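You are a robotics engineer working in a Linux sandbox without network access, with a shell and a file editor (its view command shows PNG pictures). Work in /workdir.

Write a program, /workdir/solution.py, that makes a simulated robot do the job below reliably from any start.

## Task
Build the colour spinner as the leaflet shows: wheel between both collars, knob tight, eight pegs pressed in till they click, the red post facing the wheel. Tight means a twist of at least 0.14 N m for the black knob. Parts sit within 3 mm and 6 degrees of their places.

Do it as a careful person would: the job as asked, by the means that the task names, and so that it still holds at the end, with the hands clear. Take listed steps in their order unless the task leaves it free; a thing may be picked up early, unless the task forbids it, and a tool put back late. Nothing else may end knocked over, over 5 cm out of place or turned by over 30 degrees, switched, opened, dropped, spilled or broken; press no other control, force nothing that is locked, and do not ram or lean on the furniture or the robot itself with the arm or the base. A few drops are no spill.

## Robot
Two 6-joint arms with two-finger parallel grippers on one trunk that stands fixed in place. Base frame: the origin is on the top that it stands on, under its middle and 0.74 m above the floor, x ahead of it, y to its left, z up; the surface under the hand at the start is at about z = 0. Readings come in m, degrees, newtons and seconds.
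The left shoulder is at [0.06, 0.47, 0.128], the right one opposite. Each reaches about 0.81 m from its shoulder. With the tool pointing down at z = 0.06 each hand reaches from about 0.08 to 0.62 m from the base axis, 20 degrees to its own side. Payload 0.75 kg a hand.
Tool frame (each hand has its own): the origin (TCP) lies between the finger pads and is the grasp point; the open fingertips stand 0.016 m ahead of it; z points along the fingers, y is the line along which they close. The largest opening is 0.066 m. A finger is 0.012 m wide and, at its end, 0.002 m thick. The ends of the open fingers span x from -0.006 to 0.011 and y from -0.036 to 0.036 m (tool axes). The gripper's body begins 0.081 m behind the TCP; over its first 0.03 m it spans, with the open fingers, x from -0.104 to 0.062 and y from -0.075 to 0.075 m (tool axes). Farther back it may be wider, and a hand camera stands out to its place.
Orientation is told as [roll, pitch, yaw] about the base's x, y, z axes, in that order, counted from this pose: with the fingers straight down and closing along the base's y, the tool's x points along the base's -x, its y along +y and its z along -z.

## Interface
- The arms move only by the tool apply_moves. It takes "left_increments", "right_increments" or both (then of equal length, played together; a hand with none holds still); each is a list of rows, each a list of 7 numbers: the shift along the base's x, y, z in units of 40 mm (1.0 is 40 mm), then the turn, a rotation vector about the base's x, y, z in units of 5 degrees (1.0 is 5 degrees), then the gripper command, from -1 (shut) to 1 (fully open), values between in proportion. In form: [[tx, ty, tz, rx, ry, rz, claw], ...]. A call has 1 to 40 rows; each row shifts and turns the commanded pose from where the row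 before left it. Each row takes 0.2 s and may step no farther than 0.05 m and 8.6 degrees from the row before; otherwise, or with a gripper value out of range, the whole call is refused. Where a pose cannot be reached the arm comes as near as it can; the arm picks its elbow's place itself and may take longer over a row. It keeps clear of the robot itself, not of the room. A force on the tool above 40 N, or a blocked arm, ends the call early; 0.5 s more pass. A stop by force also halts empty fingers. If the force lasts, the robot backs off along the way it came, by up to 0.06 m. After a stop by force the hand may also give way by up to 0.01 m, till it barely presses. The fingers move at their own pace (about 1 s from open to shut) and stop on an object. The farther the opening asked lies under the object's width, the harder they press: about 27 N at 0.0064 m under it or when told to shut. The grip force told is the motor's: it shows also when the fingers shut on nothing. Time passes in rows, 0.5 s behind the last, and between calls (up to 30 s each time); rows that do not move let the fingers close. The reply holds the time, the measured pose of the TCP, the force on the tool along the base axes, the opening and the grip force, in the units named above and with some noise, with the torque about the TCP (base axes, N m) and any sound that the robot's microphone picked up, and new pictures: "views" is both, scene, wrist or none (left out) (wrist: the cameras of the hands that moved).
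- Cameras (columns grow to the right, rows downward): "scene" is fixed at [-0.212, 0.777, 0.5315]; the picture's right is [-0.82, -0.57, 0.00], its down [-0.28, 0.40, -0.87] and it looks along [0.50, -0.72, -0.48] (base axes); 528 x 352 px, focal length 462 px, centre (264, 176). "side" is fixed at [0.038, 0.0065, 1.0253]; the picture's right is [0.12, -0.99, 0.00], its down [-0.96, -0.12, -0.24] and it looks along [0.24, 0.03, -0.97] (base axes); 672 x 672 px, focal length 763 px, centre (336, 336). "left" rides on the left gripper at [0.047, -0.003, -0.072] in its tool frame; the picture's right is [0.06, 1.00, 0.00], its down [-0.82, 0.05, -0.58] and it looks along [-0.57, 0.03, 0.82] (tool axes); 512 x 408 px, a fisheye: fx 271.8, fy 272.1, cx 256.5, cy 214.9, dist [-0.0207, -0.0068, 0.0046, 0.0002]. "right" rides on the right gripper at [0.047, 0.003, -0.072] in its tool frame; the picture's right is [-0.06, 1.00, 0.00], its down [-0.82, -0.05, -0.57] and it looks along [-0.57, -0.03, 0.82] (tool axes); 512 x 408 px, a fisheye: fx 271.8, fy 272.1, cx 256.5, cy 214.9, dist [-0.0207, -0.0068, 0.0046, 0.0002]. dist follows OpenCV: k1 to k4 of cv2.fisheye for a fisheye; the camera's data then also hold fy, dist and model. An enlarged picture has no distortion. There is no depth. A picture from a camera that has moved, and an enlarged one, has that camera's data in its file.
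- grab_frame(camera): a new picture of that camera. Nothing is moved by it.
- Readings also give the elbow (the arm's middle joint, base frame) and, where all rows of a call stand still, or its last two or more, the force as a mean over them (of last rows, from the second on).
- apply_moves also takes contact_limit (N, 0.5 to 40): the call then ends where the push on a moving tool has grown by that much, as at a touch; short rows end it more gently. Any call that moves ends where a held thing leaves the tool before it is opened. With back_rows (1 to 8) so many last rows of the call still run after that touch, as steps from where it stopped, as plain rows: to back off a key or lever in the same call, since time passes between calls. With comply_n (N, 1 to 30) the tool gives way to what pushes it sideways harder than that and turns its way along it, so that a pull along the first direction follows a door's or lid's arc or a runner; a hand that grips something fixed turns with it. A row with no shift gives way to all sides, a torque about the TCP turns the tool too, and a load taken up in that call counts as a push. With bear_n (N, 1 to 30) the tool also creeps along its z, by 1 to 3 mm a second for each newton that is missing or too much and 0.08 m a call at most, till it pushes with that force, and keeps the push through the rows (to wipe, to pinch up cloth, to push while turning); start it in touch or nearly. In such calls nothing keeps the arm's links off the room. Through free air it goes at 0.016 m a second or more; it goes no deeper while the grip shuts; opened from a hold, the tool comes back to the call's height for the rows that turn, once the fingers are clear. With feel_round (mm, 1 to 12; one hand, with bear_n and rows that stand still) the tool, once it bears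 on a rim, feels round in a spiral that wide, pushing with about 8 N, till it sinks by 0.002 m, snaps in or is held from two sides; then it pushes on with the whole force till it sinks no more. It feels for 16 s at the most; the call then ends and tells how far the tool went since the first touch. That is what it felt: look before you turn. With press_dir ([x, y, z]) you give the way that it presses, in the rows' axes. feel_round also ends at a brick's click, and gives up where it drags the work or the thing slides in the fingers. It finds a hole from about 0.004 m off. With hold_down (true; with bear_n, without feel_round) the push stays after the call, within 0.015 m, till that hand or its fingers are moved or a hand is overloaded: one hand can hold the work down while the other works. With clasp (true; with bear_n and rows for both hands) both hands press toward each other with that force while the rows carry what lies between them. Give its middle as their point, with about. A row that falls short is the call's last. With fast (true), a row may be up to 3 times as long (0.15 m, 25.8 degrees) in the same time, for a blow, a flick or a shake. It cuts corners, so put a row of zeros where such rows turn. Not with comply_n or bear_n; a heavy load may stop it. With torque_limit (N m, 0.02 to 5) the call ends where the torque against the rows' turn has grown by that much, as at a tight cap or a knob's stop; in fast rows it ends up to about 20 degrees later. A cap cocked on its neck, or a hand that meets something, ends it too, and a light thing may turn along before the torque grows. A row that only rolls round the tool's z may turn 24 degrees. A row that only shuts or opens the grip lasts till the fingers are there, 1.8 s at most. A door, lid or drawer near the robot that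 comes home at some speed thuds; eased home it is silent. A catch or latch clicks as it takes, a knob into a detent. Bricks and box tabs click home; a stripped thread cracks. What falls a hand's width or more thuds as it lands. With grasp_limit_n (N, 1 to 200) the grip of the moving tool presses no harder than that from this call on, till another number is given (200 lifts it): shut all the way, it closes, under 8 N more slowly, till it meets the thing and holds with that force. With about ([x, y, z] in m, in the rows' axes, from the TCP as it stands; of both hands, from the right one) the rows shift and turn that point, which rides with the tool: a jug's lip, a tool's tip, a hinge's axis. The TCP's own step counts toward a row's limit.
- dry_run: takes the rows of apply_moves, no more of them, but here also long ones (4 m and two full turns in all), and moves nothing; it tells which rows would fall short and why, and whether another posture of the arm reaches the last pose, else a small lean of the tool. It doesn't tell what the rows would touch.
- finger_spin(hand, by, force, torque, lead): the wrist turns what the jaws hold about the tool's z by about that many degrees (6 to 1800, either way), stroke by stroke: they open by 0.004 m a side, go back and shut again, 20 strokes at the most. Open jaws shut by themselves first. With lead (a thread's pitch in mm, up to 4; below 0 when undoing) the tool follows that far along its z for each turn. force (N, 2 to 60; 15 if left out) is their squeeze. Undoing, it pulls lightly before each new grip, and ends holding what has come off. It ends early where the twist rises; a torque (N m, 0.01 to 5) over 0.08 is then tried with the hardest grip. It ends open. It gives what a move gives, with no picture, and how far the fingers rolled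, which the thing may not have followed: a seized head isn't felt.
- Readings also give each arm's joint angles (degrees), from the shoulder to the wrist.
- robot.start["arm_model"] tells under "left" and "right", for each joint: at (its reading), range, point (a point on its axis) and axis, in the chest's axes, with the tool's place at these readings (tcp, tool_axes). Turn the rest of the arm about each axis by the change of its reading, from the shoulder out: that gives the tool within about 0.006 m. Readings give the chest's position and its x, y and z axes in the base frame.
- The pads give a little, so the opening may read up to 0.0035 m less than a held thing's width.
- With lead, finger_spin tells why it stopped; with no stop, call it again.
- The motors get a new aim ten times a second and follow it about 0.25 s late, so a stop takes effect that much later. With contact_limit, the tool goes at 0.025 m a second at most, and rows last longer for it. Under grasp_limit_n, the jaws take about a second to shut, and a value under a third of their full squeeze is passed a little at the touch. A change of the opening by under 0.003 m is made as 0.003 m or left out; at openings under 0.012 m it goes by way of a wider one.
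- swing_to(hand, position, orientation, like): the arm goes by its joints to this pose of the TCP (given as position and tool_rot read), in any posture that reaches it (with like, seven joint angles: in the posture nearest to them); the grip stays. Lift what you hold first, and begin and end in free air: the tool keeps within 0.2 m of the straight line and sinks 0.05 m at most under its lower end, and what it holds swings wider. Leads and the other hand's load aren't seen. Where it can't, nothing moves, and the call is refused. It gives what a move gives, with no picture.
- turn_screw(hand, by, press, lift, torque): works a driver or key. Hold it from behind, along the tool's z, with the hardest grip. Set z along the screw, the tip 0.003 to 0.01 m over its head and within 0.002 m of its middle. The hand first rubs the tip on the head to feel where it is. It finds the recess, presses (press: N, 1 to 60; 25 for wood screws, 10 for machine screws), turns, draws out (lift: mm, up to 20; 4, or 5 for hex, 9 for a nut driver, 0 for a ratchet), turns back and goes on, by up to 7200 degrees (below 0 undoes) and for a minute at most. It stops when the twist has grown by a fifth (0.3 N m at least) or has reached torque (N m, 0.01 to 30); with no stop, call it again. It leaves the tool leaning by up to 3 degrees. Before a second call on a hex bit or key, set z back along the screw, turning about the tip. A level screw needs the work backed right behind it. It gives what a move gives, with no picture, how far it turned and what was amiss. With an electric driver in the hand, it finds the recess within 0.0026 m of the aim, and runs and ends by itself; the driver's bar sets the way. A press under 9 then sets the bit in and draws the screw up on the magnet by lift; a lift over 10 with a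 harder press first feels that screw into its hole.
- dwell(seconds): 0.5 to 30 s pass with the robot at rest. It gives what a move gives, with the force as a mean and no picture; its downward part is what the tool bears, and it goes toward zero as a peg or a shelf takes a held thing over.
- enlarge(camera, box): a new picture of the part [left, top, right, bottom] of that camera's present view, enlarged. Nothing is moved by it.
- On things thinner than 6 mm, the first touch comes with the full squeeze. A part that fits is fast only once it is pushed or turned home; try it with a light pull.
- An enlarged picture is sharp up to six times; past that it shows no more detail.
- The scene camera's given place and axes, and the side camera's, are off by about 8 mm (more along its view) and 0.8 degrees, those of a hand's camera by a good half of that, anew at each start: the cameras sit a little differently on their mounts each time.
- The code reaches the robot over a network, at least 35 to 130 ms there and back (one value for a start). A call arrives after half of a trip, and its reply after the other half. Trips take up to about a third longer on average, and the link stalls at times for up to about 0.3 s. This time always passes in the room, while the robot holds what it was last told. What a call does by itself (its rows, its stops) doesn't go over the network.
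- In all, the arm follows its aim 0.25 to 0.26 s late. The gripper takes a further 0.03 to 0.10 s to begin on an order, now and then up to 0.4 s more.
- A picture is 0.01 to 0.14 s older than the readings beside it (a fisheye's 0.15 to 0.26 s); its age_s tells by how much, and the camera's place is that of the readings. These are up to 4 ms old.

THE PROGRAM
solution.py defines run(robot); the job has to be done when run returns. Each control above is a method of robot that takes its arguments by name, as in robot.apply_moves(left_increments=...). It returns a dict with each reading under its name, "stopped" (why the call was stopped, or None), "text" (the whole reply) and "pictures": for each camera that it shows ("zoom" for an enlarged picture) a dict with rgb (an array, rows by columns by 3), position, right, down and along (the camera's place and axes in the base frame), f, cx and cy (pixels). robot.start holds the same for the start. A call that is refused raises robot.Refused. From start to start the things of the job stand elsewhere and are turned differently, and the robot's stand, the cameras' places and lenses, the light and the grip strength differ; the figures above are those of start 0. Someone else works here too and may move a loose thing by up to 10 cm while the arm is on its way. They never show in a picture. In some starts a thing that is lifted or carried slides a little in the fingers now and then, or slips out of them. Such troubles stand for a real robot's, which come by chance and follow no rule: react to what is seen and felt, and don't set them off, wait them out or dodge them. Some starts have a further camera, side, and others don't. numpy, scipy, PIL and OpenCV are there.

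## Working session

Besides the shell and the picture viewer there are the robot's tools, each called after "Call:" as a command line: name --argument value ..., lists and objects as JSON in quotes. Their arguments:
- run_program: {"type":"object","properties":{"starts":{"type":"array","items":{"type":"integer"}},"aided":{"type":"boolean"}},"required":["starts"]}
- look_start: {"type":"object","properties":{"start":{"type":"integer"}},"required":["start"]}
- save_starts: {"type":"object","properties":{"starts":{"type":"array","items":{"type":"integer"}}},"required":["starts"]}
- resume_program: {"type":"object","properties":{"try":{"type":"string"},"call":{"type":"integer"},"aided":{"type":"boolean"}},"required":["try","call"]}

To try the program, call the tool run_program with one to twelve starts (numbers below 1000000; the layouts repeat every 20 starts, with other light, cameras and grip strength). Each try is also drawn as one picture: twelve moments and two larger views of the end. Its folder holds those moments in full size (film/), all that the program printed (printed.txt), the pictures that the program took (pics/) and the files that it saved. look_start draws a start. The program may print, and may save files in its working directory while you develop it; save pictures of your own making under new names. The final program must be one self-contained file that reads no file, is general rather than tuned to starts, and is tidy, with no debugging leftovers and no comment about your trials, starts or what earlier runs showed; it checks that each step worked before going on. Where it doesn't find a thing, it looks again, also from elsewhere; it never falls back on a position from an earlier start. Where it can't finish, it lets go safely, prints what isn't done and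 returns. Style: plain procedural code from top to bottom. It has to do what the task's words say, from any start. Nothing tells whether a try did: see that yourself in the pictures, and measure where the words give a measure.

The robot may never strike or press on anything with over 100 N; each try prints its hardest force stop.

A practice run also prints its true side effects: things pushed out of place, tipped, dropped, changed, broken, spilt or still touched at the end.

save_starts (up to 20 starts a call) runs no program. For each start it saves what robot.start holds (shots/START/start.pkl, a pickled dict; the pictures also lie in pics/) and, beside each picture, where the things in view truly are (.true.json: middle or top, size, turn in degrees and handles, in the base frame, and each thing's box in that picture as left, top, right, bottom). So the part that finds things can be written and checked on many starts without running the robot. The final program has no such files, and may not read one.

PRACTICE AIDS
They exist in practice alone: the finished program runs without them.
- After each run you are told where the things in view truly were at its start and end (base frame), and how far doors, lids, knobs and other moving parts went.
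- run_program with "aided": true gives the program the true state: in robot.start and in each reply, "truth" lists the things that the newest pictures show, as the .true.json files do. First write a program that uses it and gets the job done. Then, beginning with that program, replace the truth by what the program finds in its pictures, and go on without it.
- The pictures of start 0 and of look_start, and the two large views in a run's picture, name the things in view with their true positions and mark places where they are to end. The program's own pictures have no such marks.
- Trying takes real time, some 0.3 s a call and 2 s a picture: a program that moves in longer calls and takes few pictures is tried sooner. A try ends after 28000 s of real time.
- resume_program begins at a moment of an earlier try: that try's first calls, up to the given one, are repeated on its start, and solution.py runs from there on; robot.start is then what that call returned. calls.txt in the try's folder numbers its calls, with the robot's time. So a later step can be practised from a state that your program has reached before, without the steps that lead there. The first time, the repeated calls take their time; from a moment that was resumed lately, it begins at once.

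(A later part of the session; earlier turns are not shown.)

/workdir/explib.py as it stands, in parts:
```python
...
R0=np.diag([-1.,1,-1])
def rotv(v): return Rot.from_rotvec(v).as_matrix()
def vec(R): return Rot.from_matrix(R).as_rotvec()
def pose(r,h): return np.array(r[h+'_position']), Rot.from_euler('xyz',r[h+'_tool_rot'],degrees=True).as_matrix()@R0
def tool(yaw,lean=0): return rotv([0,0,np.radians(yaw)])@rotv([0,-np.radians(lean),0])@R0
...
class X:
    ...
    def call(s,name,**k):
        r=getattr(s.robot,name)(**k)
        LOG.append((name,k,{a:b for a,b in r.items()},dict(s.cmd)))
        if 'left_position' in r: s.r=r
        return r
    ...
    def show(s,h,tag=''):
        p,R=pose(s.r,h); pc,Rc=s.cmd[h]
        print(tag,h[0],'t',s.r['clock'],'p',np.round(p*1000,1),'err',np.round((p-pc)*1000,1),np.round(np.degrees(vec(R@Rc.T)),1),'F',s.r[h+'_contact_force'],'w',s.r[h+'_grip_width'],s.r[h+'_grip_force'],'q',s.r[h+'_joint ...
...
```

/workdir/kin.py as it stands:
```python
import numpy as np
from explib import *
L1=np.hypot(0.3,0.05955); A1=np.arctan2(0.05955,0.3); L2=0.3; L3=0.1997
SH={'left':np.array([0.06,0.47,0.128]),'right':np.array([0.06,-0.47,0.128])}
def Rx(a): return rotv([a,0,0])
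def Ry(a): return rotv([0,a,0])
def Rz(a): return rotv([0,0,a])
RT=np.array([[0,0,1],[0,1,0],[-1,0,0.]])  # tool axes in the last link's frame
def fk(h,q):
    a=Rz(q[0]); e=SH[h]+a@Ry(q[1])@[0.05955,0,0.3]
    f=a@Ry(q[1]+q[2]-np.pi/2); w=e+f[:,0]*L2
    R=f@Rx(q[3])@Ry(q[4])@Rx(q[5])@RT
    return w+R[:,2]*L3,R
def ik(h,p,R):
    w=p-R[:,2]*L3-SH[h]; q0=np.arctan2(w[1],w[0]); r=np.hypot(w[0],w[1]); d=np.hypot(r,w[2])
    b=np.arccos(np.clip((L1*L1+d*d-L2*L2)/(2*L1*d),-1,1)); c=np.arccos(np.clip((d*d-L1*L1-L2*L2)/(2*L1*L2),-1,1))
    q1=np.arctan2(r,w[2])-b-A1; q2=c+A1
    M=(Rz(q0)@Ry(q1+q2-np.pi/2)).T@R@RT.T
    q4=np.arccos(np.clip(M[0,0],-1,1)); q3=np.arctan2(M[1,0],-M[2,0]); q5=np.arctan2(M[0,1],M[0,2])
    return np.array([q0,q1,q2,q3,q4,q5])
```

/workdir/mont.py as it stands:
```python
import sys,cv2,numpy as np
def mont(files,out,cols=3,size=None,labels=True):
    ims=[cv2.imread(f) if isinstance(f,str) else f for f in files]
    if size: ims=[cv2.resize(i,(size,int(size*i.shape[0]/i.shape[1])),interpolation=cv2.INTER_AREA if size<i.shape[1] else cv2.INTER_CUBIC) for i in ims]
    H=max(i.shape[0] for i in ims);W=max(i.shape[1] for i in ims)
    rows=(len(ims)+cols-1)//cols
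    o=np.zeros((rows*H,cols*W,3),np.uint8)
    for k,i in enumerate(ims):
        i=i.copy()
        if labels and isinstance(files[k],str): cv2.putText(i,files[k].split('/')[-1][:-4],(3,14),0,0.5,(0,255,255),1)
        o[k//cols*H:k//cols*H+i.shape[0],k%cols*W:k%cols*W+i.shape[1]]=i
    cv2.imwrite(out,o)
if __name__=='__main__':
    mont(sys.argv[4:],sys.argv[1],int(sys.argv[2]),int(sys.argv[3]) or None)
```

View /workdir/v/a.png

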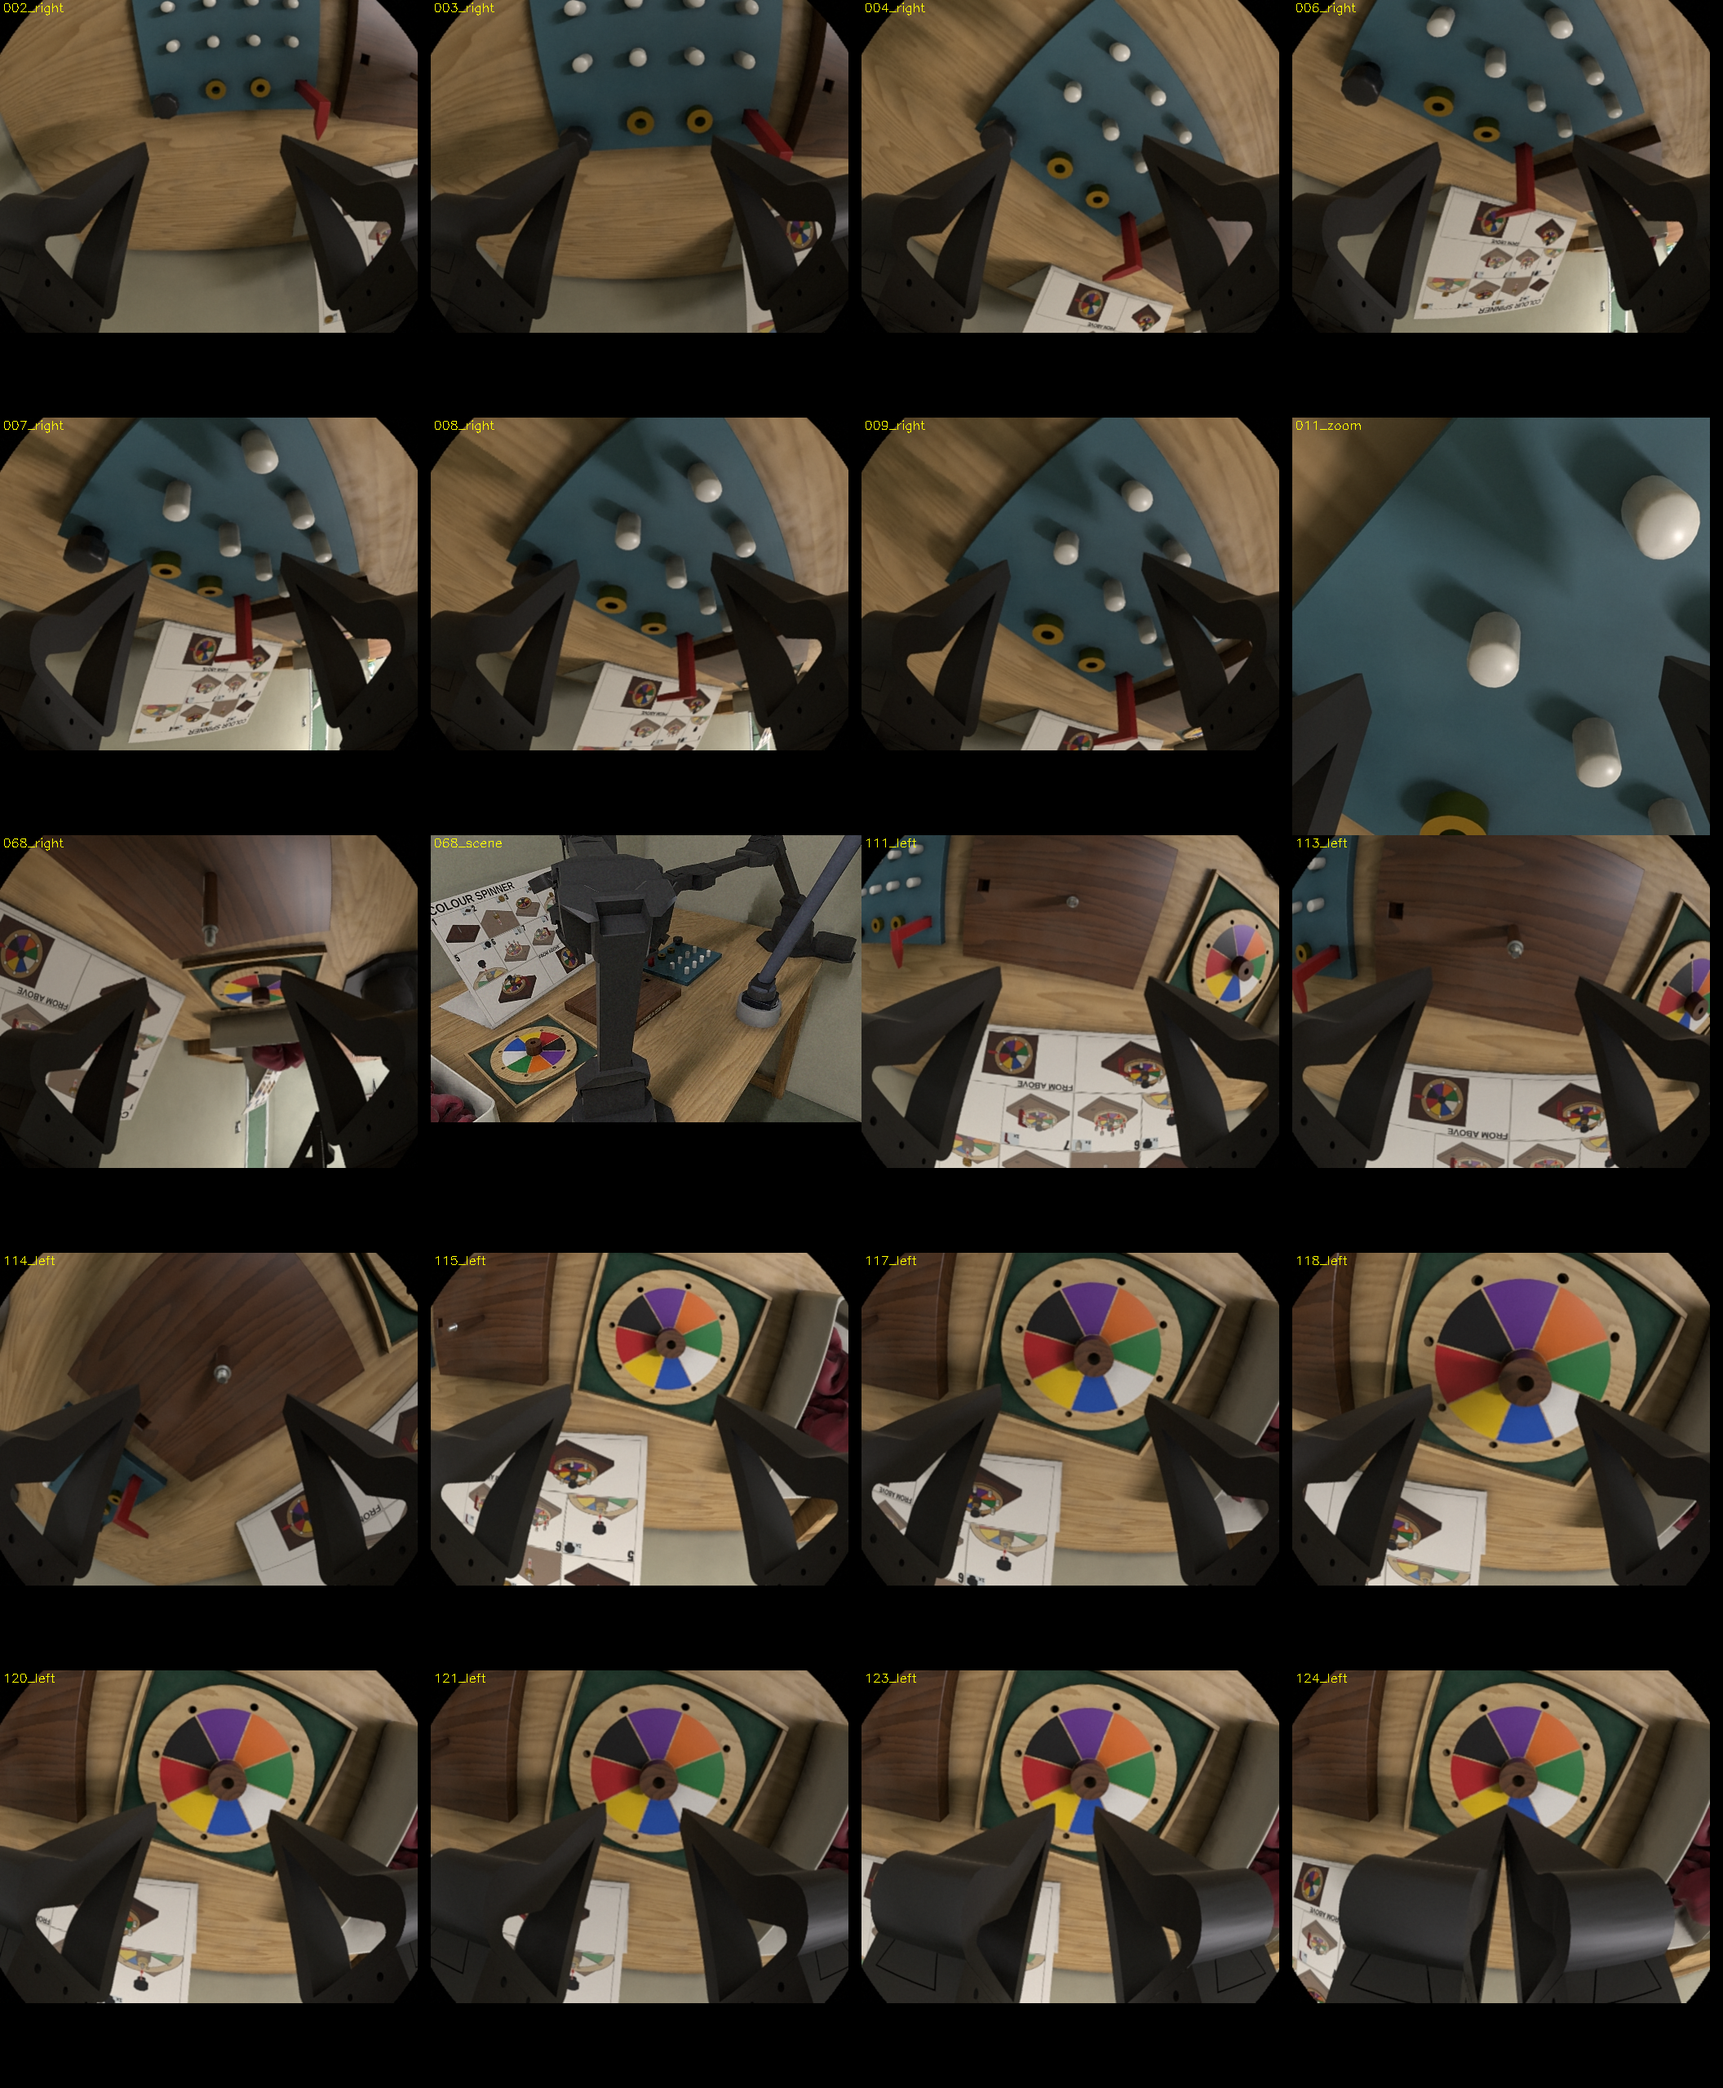

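```bash
cd /workdir; cat > off.py <<'EOF'
import json,cv2,numpy as np
from explib import *
np.set_printoptions(precision=2,suppress=True,linewidth=200)
def load(f):
    d=json.load(open(f+'.json')); d['rgb']=cv2.imread(f+'.png')[:,:,::-1].copy(); return d
def campose(d):
    R=np.array([d['right'],d['down'],d['along']],float).T
    u,s,vt=np.linalg.svd(R); return np.array(d['position'],float),u@vt
def proj(d,p,R,P):
    c=(np.atleast_2d(P)-p)@R
    if d.get('model')=='fisheye':
        r=np.hypot(c[:,0],c[:,1])+1e-12; t=np.arctan2(r,c[:,2]); k=d['dist']
        s=t*(1+k[0]*t**2+k[1]*t**4+k[2]*t**6+k[3]*t**8)/r
        return np.c_[d['f']*s*c[:,0]+d['cx'],d['fy']*s*c[:,1]+d['cy']]
    return np.c_[d['f']*c[:,0]/c[:,2]+d['cx']-.5,d['f']*c[:,1]/c[:,2]+d['cy']-.5]
def ray(d,p,R,uv):
    uv=np.atleast_2d(uv).astype(float)
    if d.get('model')=='fisheye':
        x=(uv[:,0]-d['cx'])/d['f'];y=(uv[:,1]-d['cy'])/d['fy'];td=np.hypot(x,y)+1e-12;t=td.copy();k=d['dist']
        for _ in range(8): t=td/(1+k[0]*t**2+k[1]*t**4+k[2]*t**6+k[3]*t**8)
        v=np.c_[np.sin(t)*x/td,np.sin(t)*y/td,np.cos(t)]
    else: v=np.c_[(uv[:,0]+.5-d['cx'])/d['f'],(uv[:,1]+.5-d['cy'])/d['f'],np.ones(len(uv))]
    return v@R.T
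def onz(d,p,R,uv,z):
    v=ray(d,p,R,uv); return p+v*((z-p[2])/v[:,2])[:,None]
def crop(f,box,s,gain=1.0):
    im=cv2.imread(f) if isinstance(f,str) else f
    o=cv2.resize(im[box[1]:box[3],box[0]:box[2]],None,fx=s,fy=s,interpolation=cv2.INTER_CUBIC)
    return np.clip(o*float(gain),0,255).astype(np.uint8)
EOF
python3 -c "
from off import *
P='runs/003_start5/pics/'
d=load(P+'007_zoom');p,R=campose(d)
top=onz(d,p,R,[308,182],0.091)[0];print('stud top',top*1000)
for z in np.arange(0.020,0.092,0.002): print(round(z*1000),proj(d,p,R,[top[0],top[1],z])[0],end='; ')
print()
d=load(P+'008_zoom');p,R=campose(d)
c=onz(d,p,R,np.array([[889,311],[968,264],[1025,319],[946,366]])-[672,0],0.024);print(c*1000,c.mean(0)*1000,np.linalg.norm(c-np.roll(c,1,0),axis=1)*1000,np.linalg.norm(c.mean(0)[:2]-top[:2]))
d=load(P+'009_zoom');p,R=campose(d)
c=onz(d,p,R,np.array([[1489,208],[1546,170],[1612,127],[1725,95],[1671,172],[1604,214],[1546,252]])-[1344,0],0.086);print(c*1000)
c=onz(d,p,R,np.array([[1445,498],[1516,556],[1587,508]])-[1344,0],0.014);print(c*1000)
d=load(P+'012_zoom');p,R=campose(d)
c=onz(d,p,R,np.array([[1730,886],[1864,936],[1886,1039],[1775,1135],[1592,1164],[1453,1105],[1444,999],[1560,911]])-[1344,672],0.016);m=c.mean(0);print(m*1000,np.linalg.norm(c-m,axis=1)*1000,np.degrees(np.arctan2((c-m)[:,1],(c-m)[:,0])))
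"
python3 -c "
from off import *
from mont import mont
P='runs/003_start5/pics/'
mont([crop(P+'007_zoom.png',[250,150,370,270],5,2),crop(P+'008_zoom.png',[200,240,360,400],3.75,3),crop(P+'010_zoom.png',[420,345,600,525],3.33,3.5),crop(P+'012_zoom.png',[235,245,385,395],4,1.7),crop(P+'003_zoom.png',[510,430,630,550],5,1.5),crop(P+'003_zoom.png',[140,380,260,500],5,1.5)],'v/a.png',3)
"
```

```text
stud top [303.78 119.27  91.  ]
20 [313.69 469.  ]; 22 [313.53 461.3 ]; 24 [313.38 453.57]; 26 [313.23 445.83]; 28 [313.07 438.06]; 30 [312.92 430.27]; 32 [312.77 422.46]; 34 [312.61 414.63]; 36 [312.45 406.78]; 38 [312.3 398.9]; 40 [312.14 391.01]; 42 [311.98 383.09]; 44 [311.83 375.15]; 46 [311.67 367.19]; 48 [311.51 359.2 ]; 50 [311.35 351.2 ]; 52 [311.19 343.17]; 54 [311.03 335.12]; 56 [310.87 327.04]; 58 [310.71 318.94]; 60 [310.55 310.83]; 62 [310.39 302.68]; 64 [310.23 294.52]; 66 [310.07 286.33]; 68 [309.9  278.12]; 70 [309.74 269.89]; 72 [309.58 261.63]; 74 [309.41 253.35]; 76 [309.25 245.04]; 78 [309.08 236.71]; 80 [308.92 228.36]; 82 [308.75 219.99]; 84 [308.59 211.59]; 86 [308.42 203.16]; 88 [308.25 194.72]; 90 [308.08 186.25]; 
[[185.68 136.82  24.  ]
 [203.12 135.69  24.  ]
 [201.44 118.28  24.  ]
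 [184.19 119.54  24.  ]] [193.61 127.58  24.  ] [17.34 17.48 17.5  17.3 ] 0.11047901236864366
[[304.86 -32.47  86.  ]
 [318.23 -33.37  86.  ]
 [333.76 -34.58  86.  ]
 [353.08 -43.11  86.  ]
 [332.51 -48.35  86.  ]
 [317.18 -46.77  86.  ]
 [303.81 -45.66  86.  ]]
[[302.89 -30.51  14.  ]
 [301.53 -47.92  14.  ]
 [318.57 -49.48  14.  ]]
[278.65 427.99  16.  ] [70.53 70.63 70.05 70.36 70.67 70.32 70.15 70.14] [  36.79   -7.73  -53.37  -98.47 -143.08  171.92  126.72   81.67]
```

View /workdir/v/a.png

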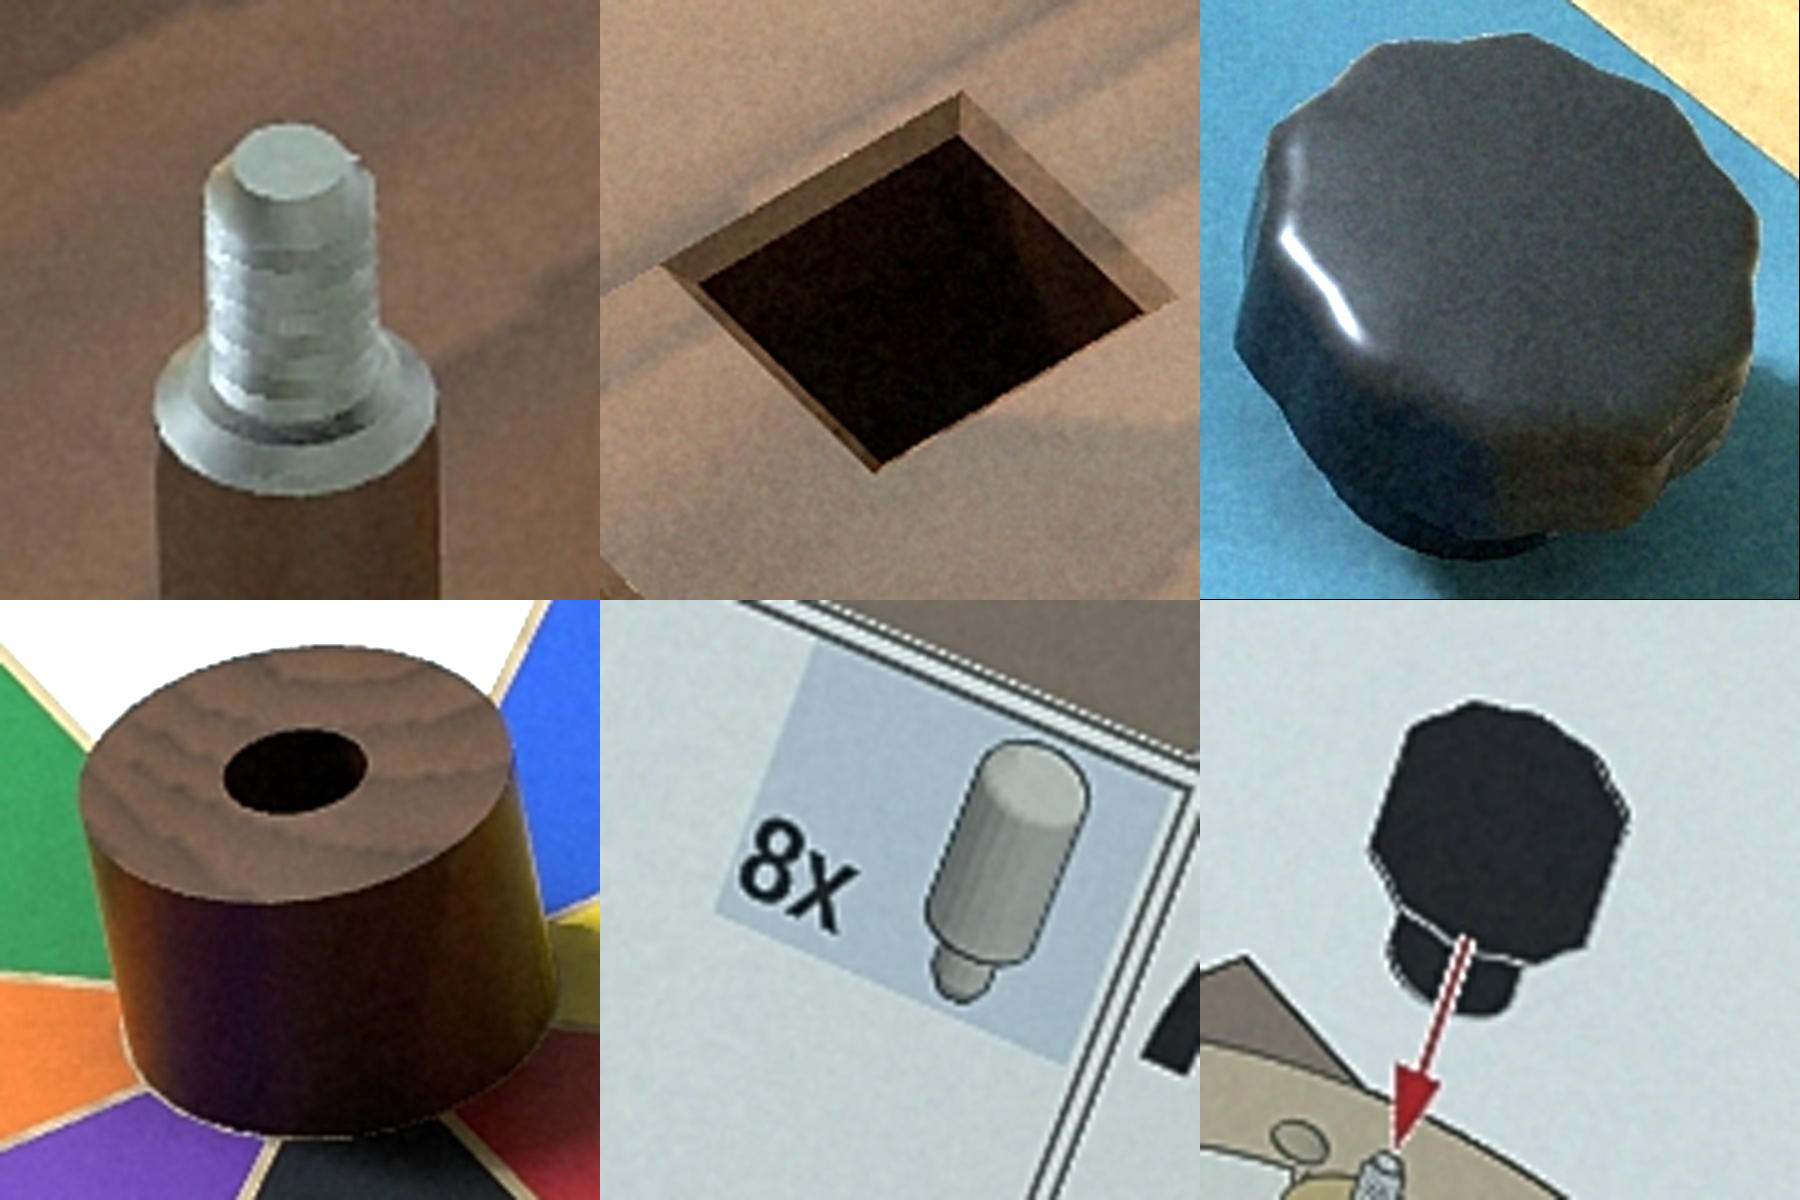

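```bash
cd /workdir; cat > fit0.py <<'EOF'
from off import *
from scipy.optimize import least_squares
def circ(c,r,n=32,a0=0,a1=2*np.pi):
    a=np.linspace(a0,a1,n,endpoint=False)+(a1-a0)/n/2
    return np.c_[c[0]+r*np.cos(a),c[1]+r*np.sin(a),np.full(n,c[2])],np.c_[-np.sin(a),np.cos(a),0*a]
def seg(a,b,n):
    a=np.array(a,float);b=np.array(b,float);t=(np.arange(n)+.5)/n
    return a+t[:,None]*(b-a),np.tile((b-a)/np.linalg.norm(b-a),(n,1))
def hull(P,eye,n):
    v=P-eye; m=v.mean(0); m/=np.linalg.norm(m); e1=np.cross(m,[.3,.5,.1]); e1/=np.linalg.norm(e1); e2=np.cross(m,e1)
    q=np.c_[v@e1,v@e2]/(v@m)[:,None]
    i=cv2.convexHull((q*1000).astype(np.float32),returnPoints=False,clockwise=True)[:,0]
    j=np.roll(i,-1); L=np.linalg.norm(q[j]-q[i],axis=1); s=np.r_[0,np.cumsum(L)]; t=(np.arange(n)+.5)/n*s[-1]
    k=np.searchsorted(s,t)-1; return i[k],j[k],((t-s[k])/L[k])[:,None]
def lathe(prof,n=48):
    a=np.arange(n)*2*np.pi/n
    return np.vstack([np.c_[r*np.cos(a),r*np.sin(a),np.full(n,z)] for z,r in prof])
def measure(img,uv,nr,reach):
    s=np.arange(-reach-1,reach+1.01,.5); t=np.c_[-nr[:,1],nr[:,0]]
    pr=0
    for o in(-1,0,1):
        g=(uv+o*t)[:,None]+s[None,:,None]*nr[:,None]
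        pr=pr+cv2.remap(img,g[...,0].astype(np.float32),g[...,1].astype(np.float32),cv2.INTER_CUBIC,borderMode=cv2.BORDER_REPLICATE)/3
    g=np.linalg.norm(pr[:,4:]-pr[:,:-4],axis=2); s=s[2:-2]
    k=np.clip(np.argmax(g*np.exp(-.5*(s/reach)**2),1),1,len(s)-2); r=np.arange(len(k))
    for _ in range(2): k=np.clip(k+(g[r,k+1]>g[r,k])*1-(g[r,k-1]>g[r,k])*1,1,len(s)-2)
    a,b,c=g[r,k-1],g[r,k],g[r,k+1]
    off=s[k]+.5*np.clip(.5*(a-c)/np.minimum(a-2*b+c,-1e-6),-1,1)
    return off,b
def fit(views,model,x0,sig,reaches=(12,8,5,3,2,2),thr=12,draw=None):
    """model(x,i,state)->p,R,P,T"""
    x=np.array(x0,float); x0=x.copy(); sig=np.array(sig,float)
    for reach in reaches:
        M=[]
        for i,d in enumerate(views):
            st={}; p,R,P,T=model(x,i,st); uv=proj(d,p,R,P); t=proj(d,p,R,P+1e-4*T)-uv; t/=np.linalg.norm(t,axis=1)[:,None]+1e-12
            nr=np.c_[t[:,1],-t[:,0]]; img=d['rgb'].astype(np.float32)
            off,b=measure(img,uv,nr,reach); H,W=img.shape[:2]
            ok=(b>thr)&(uv[:,0]>3)&(uv[:,1]>3)&(uv[:,0]<W-4)&(uv[:,1]<H-4)&(abs(off)<reach)
            if 'mask' in d: ok&=d['mask'][np.clip(uv[:,1].astype(int),0,H-1),np.clip(uv[:,0].astype(int),0,W-1)]==0
            M.append((st,uv+off[:,None]*nr,nr,ok))
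        def res(y):
            out=[]
            for i,d in enumerate(views):
                st,tg,nr,ok=M[i]; p,R,P,T=model(x0+y*sig,i,st); out.append((((proj(d,p,R,P)-tg)*nr).sum(1))[ok])
            return np.concatenate(out+[y*.3])
        s=least_squares(res,(x-x0)/sig,loss='cauchy',f_scale=max(.3,reach/6),max_nfev=8); x=x0+s.x*sig
    r=s.fun[:-len(x)]; ims=[]
    for i,d in enumerate(views):
        st,tg,nr,ok=M[i]; p,R,P,T=model(x,i,st); uv=proj(d,p,R,P); S=2 if d.get('model') else 1
        im=cv2.resize(d['rgb'][:,:,::-1],None,fx=S,fy=S,interpolation=cv2.INTER_CUBIC); e=abs(((uv-tg)*nr).sum(1))
        for u,o,ee in zip(uv,ok,e): cv2.circle(im,tuple(int(v) for v in np.clip(((u+.5)*S-.5)*16,-1e5,1e5)),14,(0,255,0) if o and ee<.6 else (0,0,255),-1,cv2.LINE_AA,4)
        ims.append(im)
    return x,(len(r),np.median(abs(r)),np.mean(abs(r)<.6)),ims
def corr(d,y):
    p,R=campose(d); return p+y[:3],rotv(y[3:6])@R
def cat(L): return np.vstack([l[0] for l in L]),np.vstack([l[1] for l in L])
def init_pnp(d,P,uv):
    s=least_squares(lambda y:np.r_[(proj(d,*corr(d,y),P)-uv).ravel(),y[:3]*100,y[3:]*10],np.zeros(6)); return s.x
EOF
cat > t1.py <<'EOF'
from fit0 import *
from mont import mont
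P='runs/004_start0/pics/'
V=[load(P+n) for n in('115_left','117_left','118_left','120_left')]
C=np.array([.321,.407]); yaw=np.radians(-99)
def holes(R,z): a=yaw+np.radians(22.5)+np.arange(8)*np.pi/4; return np.c_[C[0]+R*np.cos(a),C[1]+R*np.sin(a),np.full(8,z)]
Y=[]
for d in V:
    # crude start: dark blobs nearest to the predicted holes
    g=cv2.GaussianBlur(d['rgb'].astype(np.float32).mean(2),(0,0),2); b=cv2.GaussianBlur(g,(0,0),6)-g
    best=None
    for rx in np.radians(np.arange(-8,8,.5)):
      for ry in np.radians(np.arange(-8,8,.5)):
        for rz in np.radians(np.arange(-6,7,2)):
          for dz in (-.008,0,.008):
            y=np.array([0,0,dz,rx,ry,rz]);uv=proj(d,*corr(d,y),holes(.072,.016)).round().astype(int)
            s=b[np.clip(uv[:,1],0,407),np.clip(uv[:,0],0,511)].sum()
            if best is None or s>best[0]: best=(s,y)
    Y.append(best[1])
def model(x,i,st):
    Rh,rh,Rs,gap,rhub,zt,rb,Rr=x[:8]; p,R=corr(V[i],x[8+6*i:14+6*i]); L=[circ(h,rh,12) for h in holes(Rh,zt)]
    for k in range(8):
        a=yaw+np.radians(22.5)+k*np.pi/4; u=np.array([np.cos(a),np.sin(a),0]); n=np.array([-u[1],u[0],0]); c=np.r_[C,zt]
        L+=[circ(c,Rs,6,a+.06,a+np.pi/4-.06)]
    L+=[circ(np.r_[C,.038],rhub,30),circ(np.r_[C,.038],rb,16),circ(np.r_[C,zt-.0005],Rr,60)]
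    return (p,R)+cat(L)
x0=np.r_[.072,.0035,.062,.001,.017,.016,.0055,.085,np.ravel(Y)]
x,s,ims=fit(V,model,x0,[1e-5]*8+([.01]*3+[.1]*3)*4,reaches=(8,5,3))
x,s,ims=fit(V,model,x,[.002]*7+[1e-6]+([.01]*3+[.1]*3)*4,reaches=(4,3,2,2))
print(x[:8]*1000,s)
for i,d in enumerate(V): y=x[8+6*i:14+6*i]; print(y[:3]*1000,np.degrees(y[3:]))
mont(ims,'v/a.png',2)
EOF
python3 t1.py
```

```text
[72.22  3.29 62.98  1.   17.13 13.9   7.58 85.  ] (316, np.float64(0.435691006016414), np.float64(0.569620253164557))
[-38.59  20.64 -17.95] [-5.37 -4.43  3.66]
[23.37 13.56 -1.91] [-2.93  0.36  6.08]
[ 9.1  -6.52 -3.49] [9.44 0.7  7.13]
[-13.32  13.84  -8.58] [-1.17  0.87  6.31]
```

View /workdir/v/a.png

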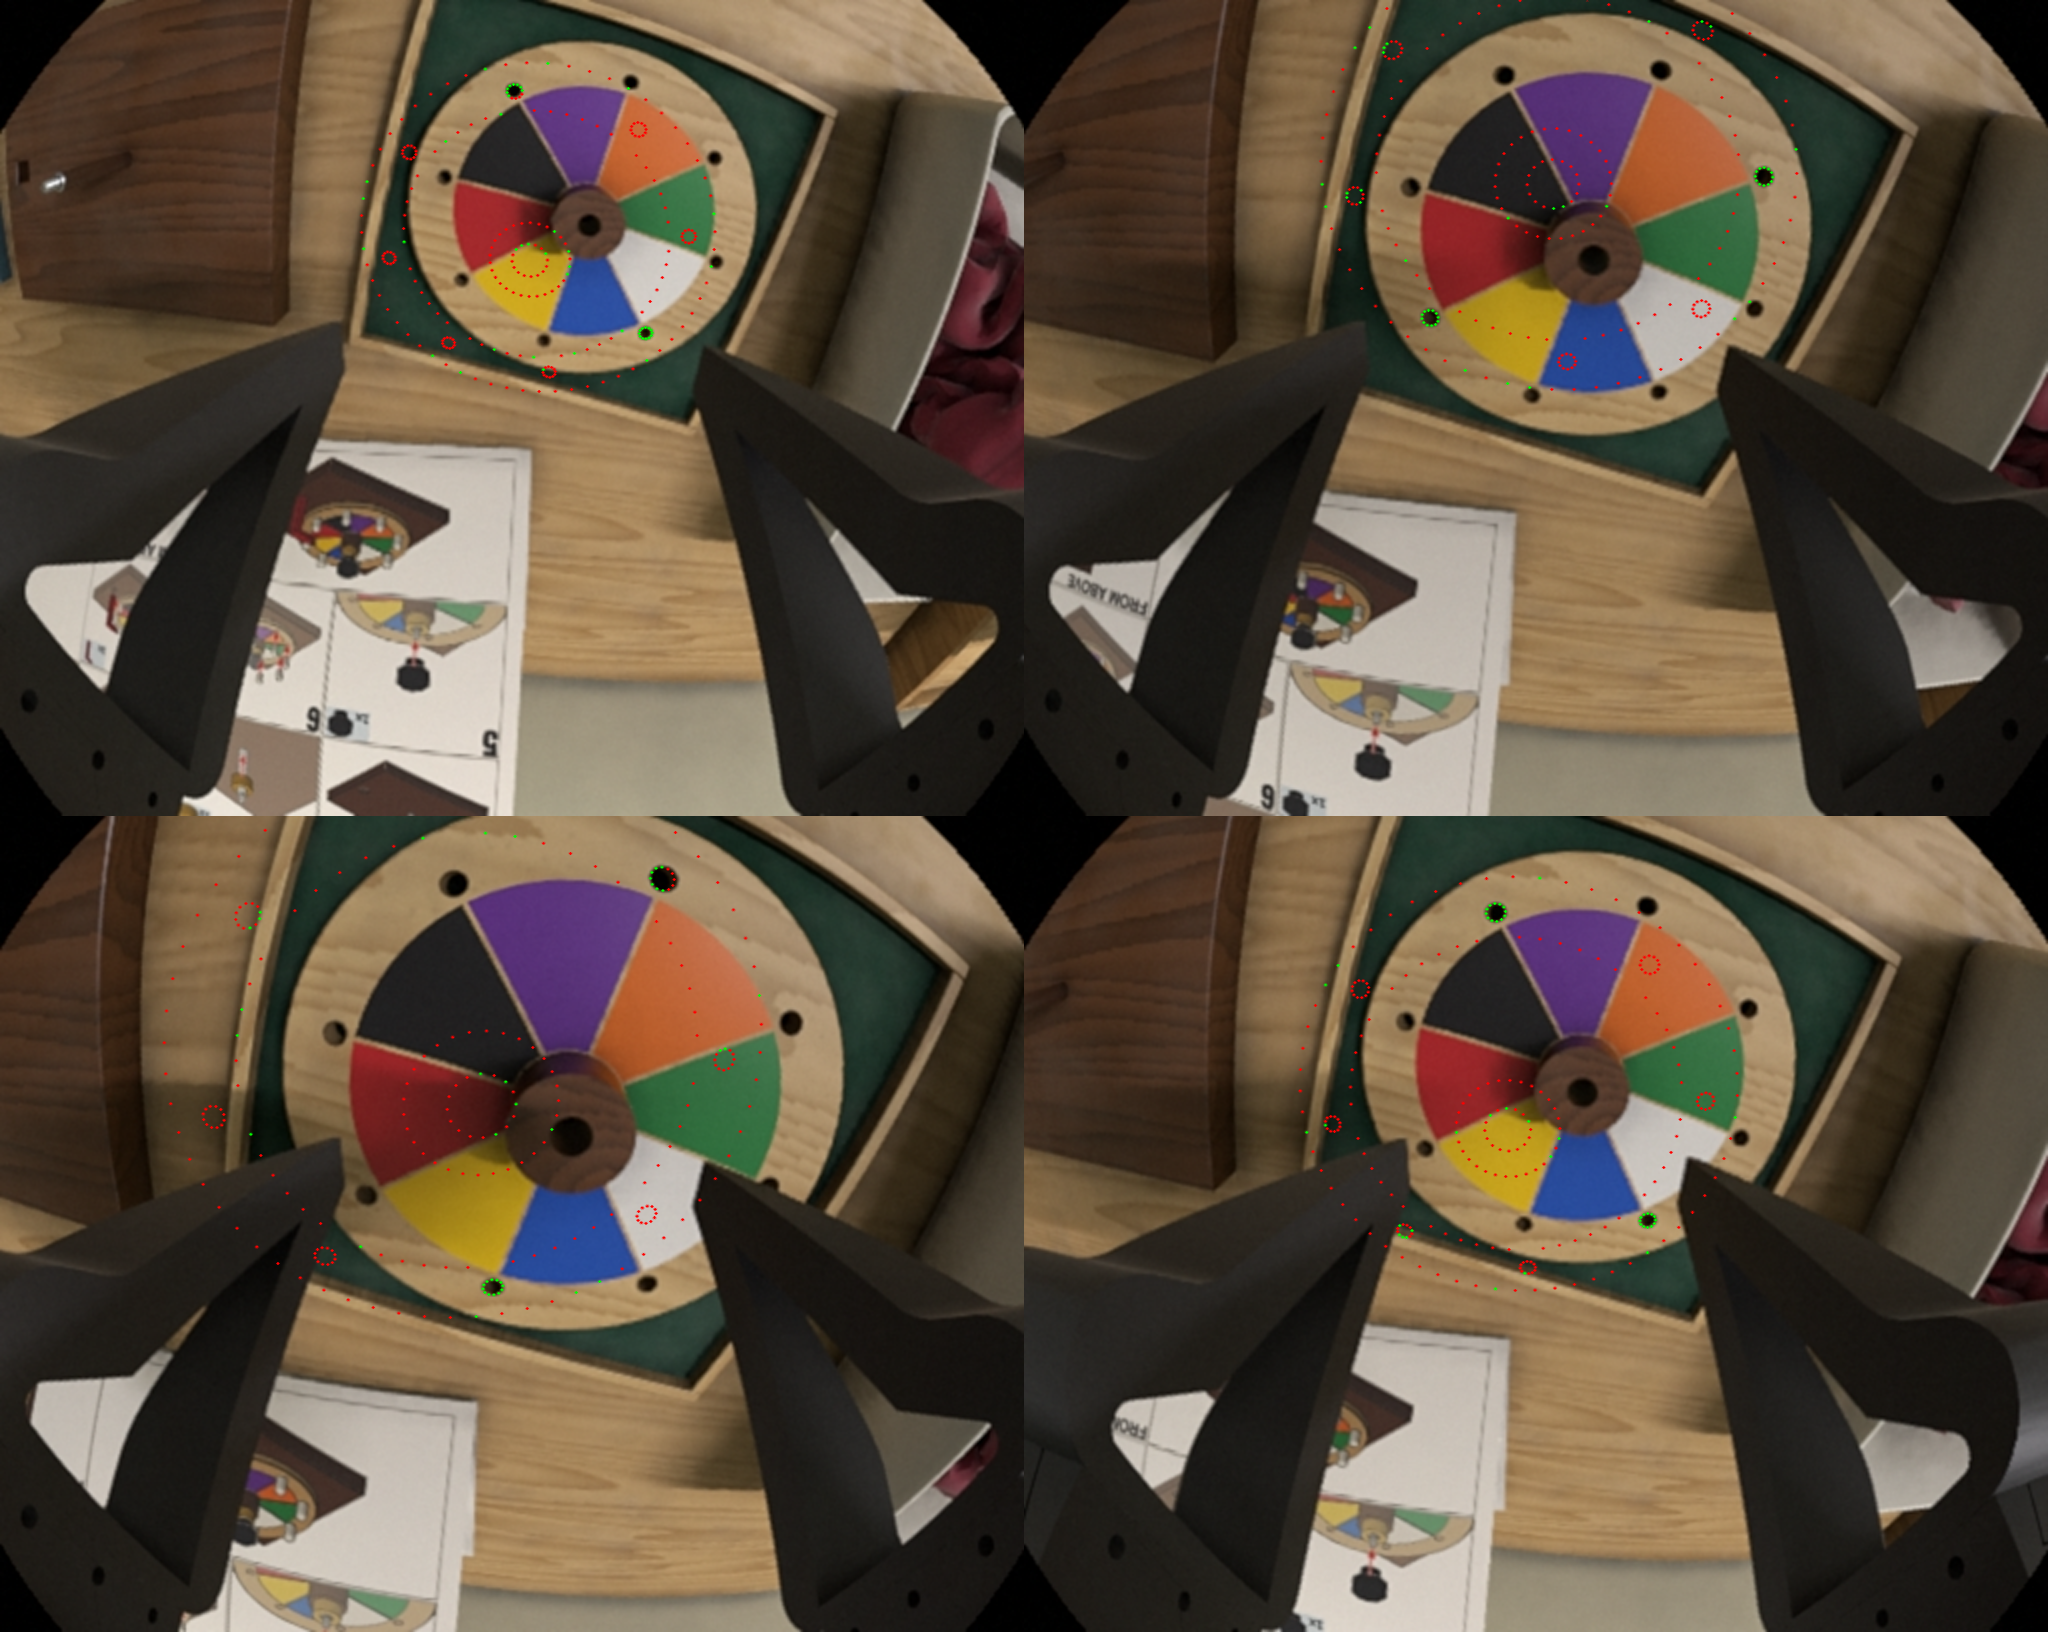

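```bash
cd /workdir; cat > t1.py <<'EOF'
from fit0 import *
from mont import mont
P='runs/004_start0/pics/'
V=[load(P+n) for n in('115_left','117_left','118_left','120_left')]
C=np.array([.321,.407]); yaw=np.radians(-99)
U=[np.array([[645,332],[716,261],[714,158],[631,82],[514,90],[444,177],[461,279],[544,340]])/2,
(np.array([[1658,391],[1754,308],[1763,176],[1661,70],[1505,75],[1410,186],[1430,318],[1532,395]])-[1024,0])/2,
(np.array([[647,1283],[770,1187],[791,1022],[663,879],[454,883],[334,1032],[366,1195],[492,1286]])-[0,816])/2,
(np.array([[1647,1220],[1741,1138],[1748,1008],[1647,906],[1496,912],[1406,1021],[1425,1148],[1524,1224]])-[1024,816])/2]
def holes(R,z): a=yaw+np.radians(135)+np.arange(8)*np.pi/4; return np.c_[C[0]+R*np.cos(a),C[1]+R*np.sin(a),np.full(8,z)]
Y=[init_pnp(d,holes(.072,.016),u) for d,u in zip(V,U)]
def model(x,i,st):
    Rh,rh,Rs,gap,rhub,zt,rb,Rr=x[:8]; p,R=corr(V[i],x[8+6*i:14+6*i]); L=[circ(h,rh,12) for h in holes(Rh,zt)]
    for k in range(8):
        a=yaw+k*np.pi/4; u=np.array([np.cos(a),np.sin(a),0]); n=np.array([-u[1],u[0],0]); c=np.r_[C,zt]
        L+=[circ(c,Rs,6,a+.06,a+np.pi/4-.06)]
    L+=[circ(np.r_[C,.038],rhub,30),circ(np.r_[C,.038],rb,16),circ(np.r_[C,zt-.0005],Rr,60)]
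    return (p,R)+cat(L)
x0=np.r_[.072,.0035,.062,.001,.017,.016,.0055,.085,np.ravel(Y)]
x,s,ims=fit(V,model,x0,[.002]*7+[1e-6]+([.01]*3+[.1]*3)*4,reaches=(5,4,3,2,2))
print(x[:8]*1000,s)
for i,d in enumerate(V): y=x[8+6*i:14+6*i]; print(y[:3]*1000,np.degrees(y[3:]))
mont(ims[1:3],'v/a.png',2)
EOF
python3 t1.py
```

```text
[69.18  3.42 63.03  1.   16.04 16.5   5.07 85.  ] (965, np.float64(0.12162938735899145), np.float64(0.9854922279792746))
[ -1.89 -12.79  -0.55] [-2.65  0.56  3.63]
[-0.4  -4.99  8.04] [-2.53  0.45  6.17]
[-0.26 -5.32  7.66] [-2.32  0.45  6.55]
[-0.84 -4.93  0.98] [-2.41  0.36  6.21]
```

View /workdir/v/a.png

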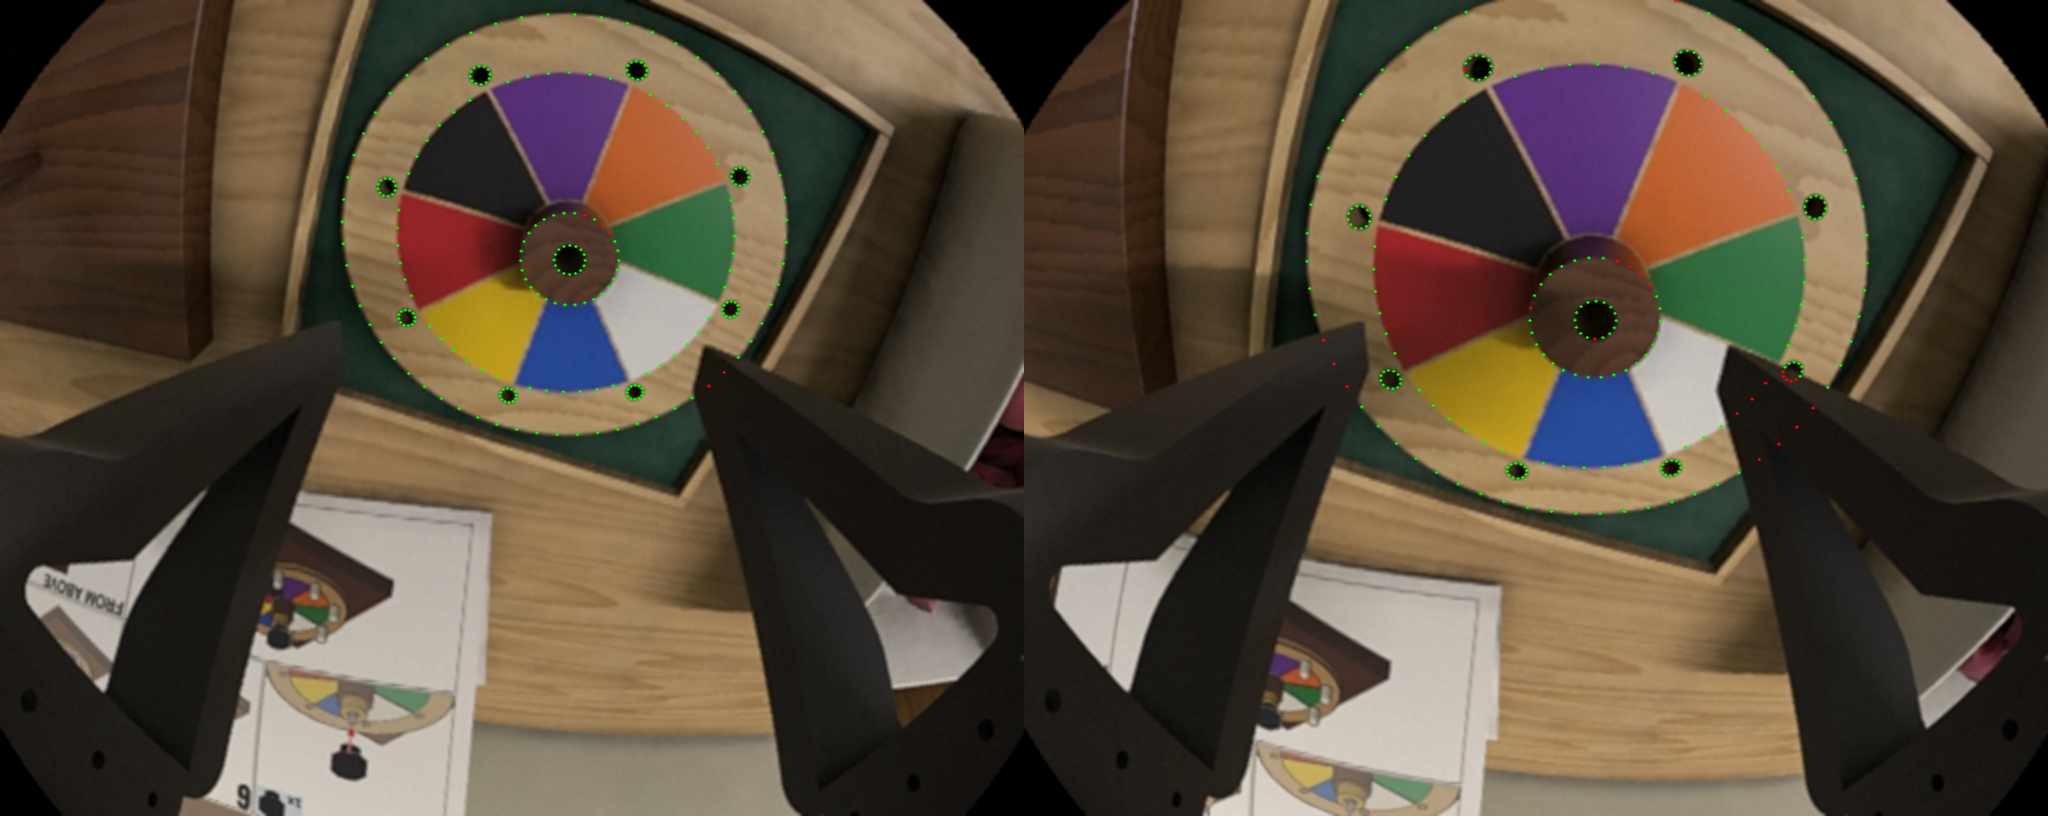

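```bash
cd /workdir; (cat explib.py; tail -n +3 kin.py; cat <<'EOF'
def rpy(R): return [float(v) for v in Rot.from_matrix(R@R0.T).as_euler('xyz',degrees=True)]
def run(robot):
    x=X(robot); rng=np.random.default_rng(1); out=[]
    for T in ({'left':([0.25,0.33,0.13],tool(-40,0)),'right':([0.29,0.05,0.14],tool(66,25))},{'left':([0.3,0.13,0.14],tool(-55,0)),'right':([0.28,-0.2,0.12],tool(50,25))}):
        for h in (('left','right') if not out else ('right','left')):
            p,R=T[h]
            r=x.call('swing_to',hand=h,position=p,orientation=rpy(R)); x.cmd[h]=(np.array(p),R); x.show(h)
        for it in range(120):
            hold=[0,1,3][it%3]; rows={}; rec={}
            for h in T:
                q=ik(h,*pose(x.r,h)); A=np.radians(np.array([.8,1.8,1.4,1.8,1.,1.]))*rng.uniform(-1,1,6)
                if it%2: A*=np.arange(6)==(it//2)%6
                rows[h]=[]
                for qq in [q,q]+[q+A]*(1+hold)+[q+A*.1]:
                    p,R=fk(h,qq); p0,R_=x.cmd[h]; x.cmd[h]=(p,R)
                    rows[h].append([*map(float,(p-p0)/.04),*map(float,np.degrees(vec(R@R_.T))/5),1])
                rec[h]=(q,A)
            x.call('apply_moves',left_increments=rows['left'],right_increments=rows['right'])
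            for h in T: out.append((h,hold,it%2,*rec[h],ik(h,*pose(x.r,h)),x.r[h+'_contact_force'],x.r[h+'_moment']))
    pickle.dump(out,open('pulse.pkl','wb'))
EOF
) > solution.py
```

```text
(no output)
```

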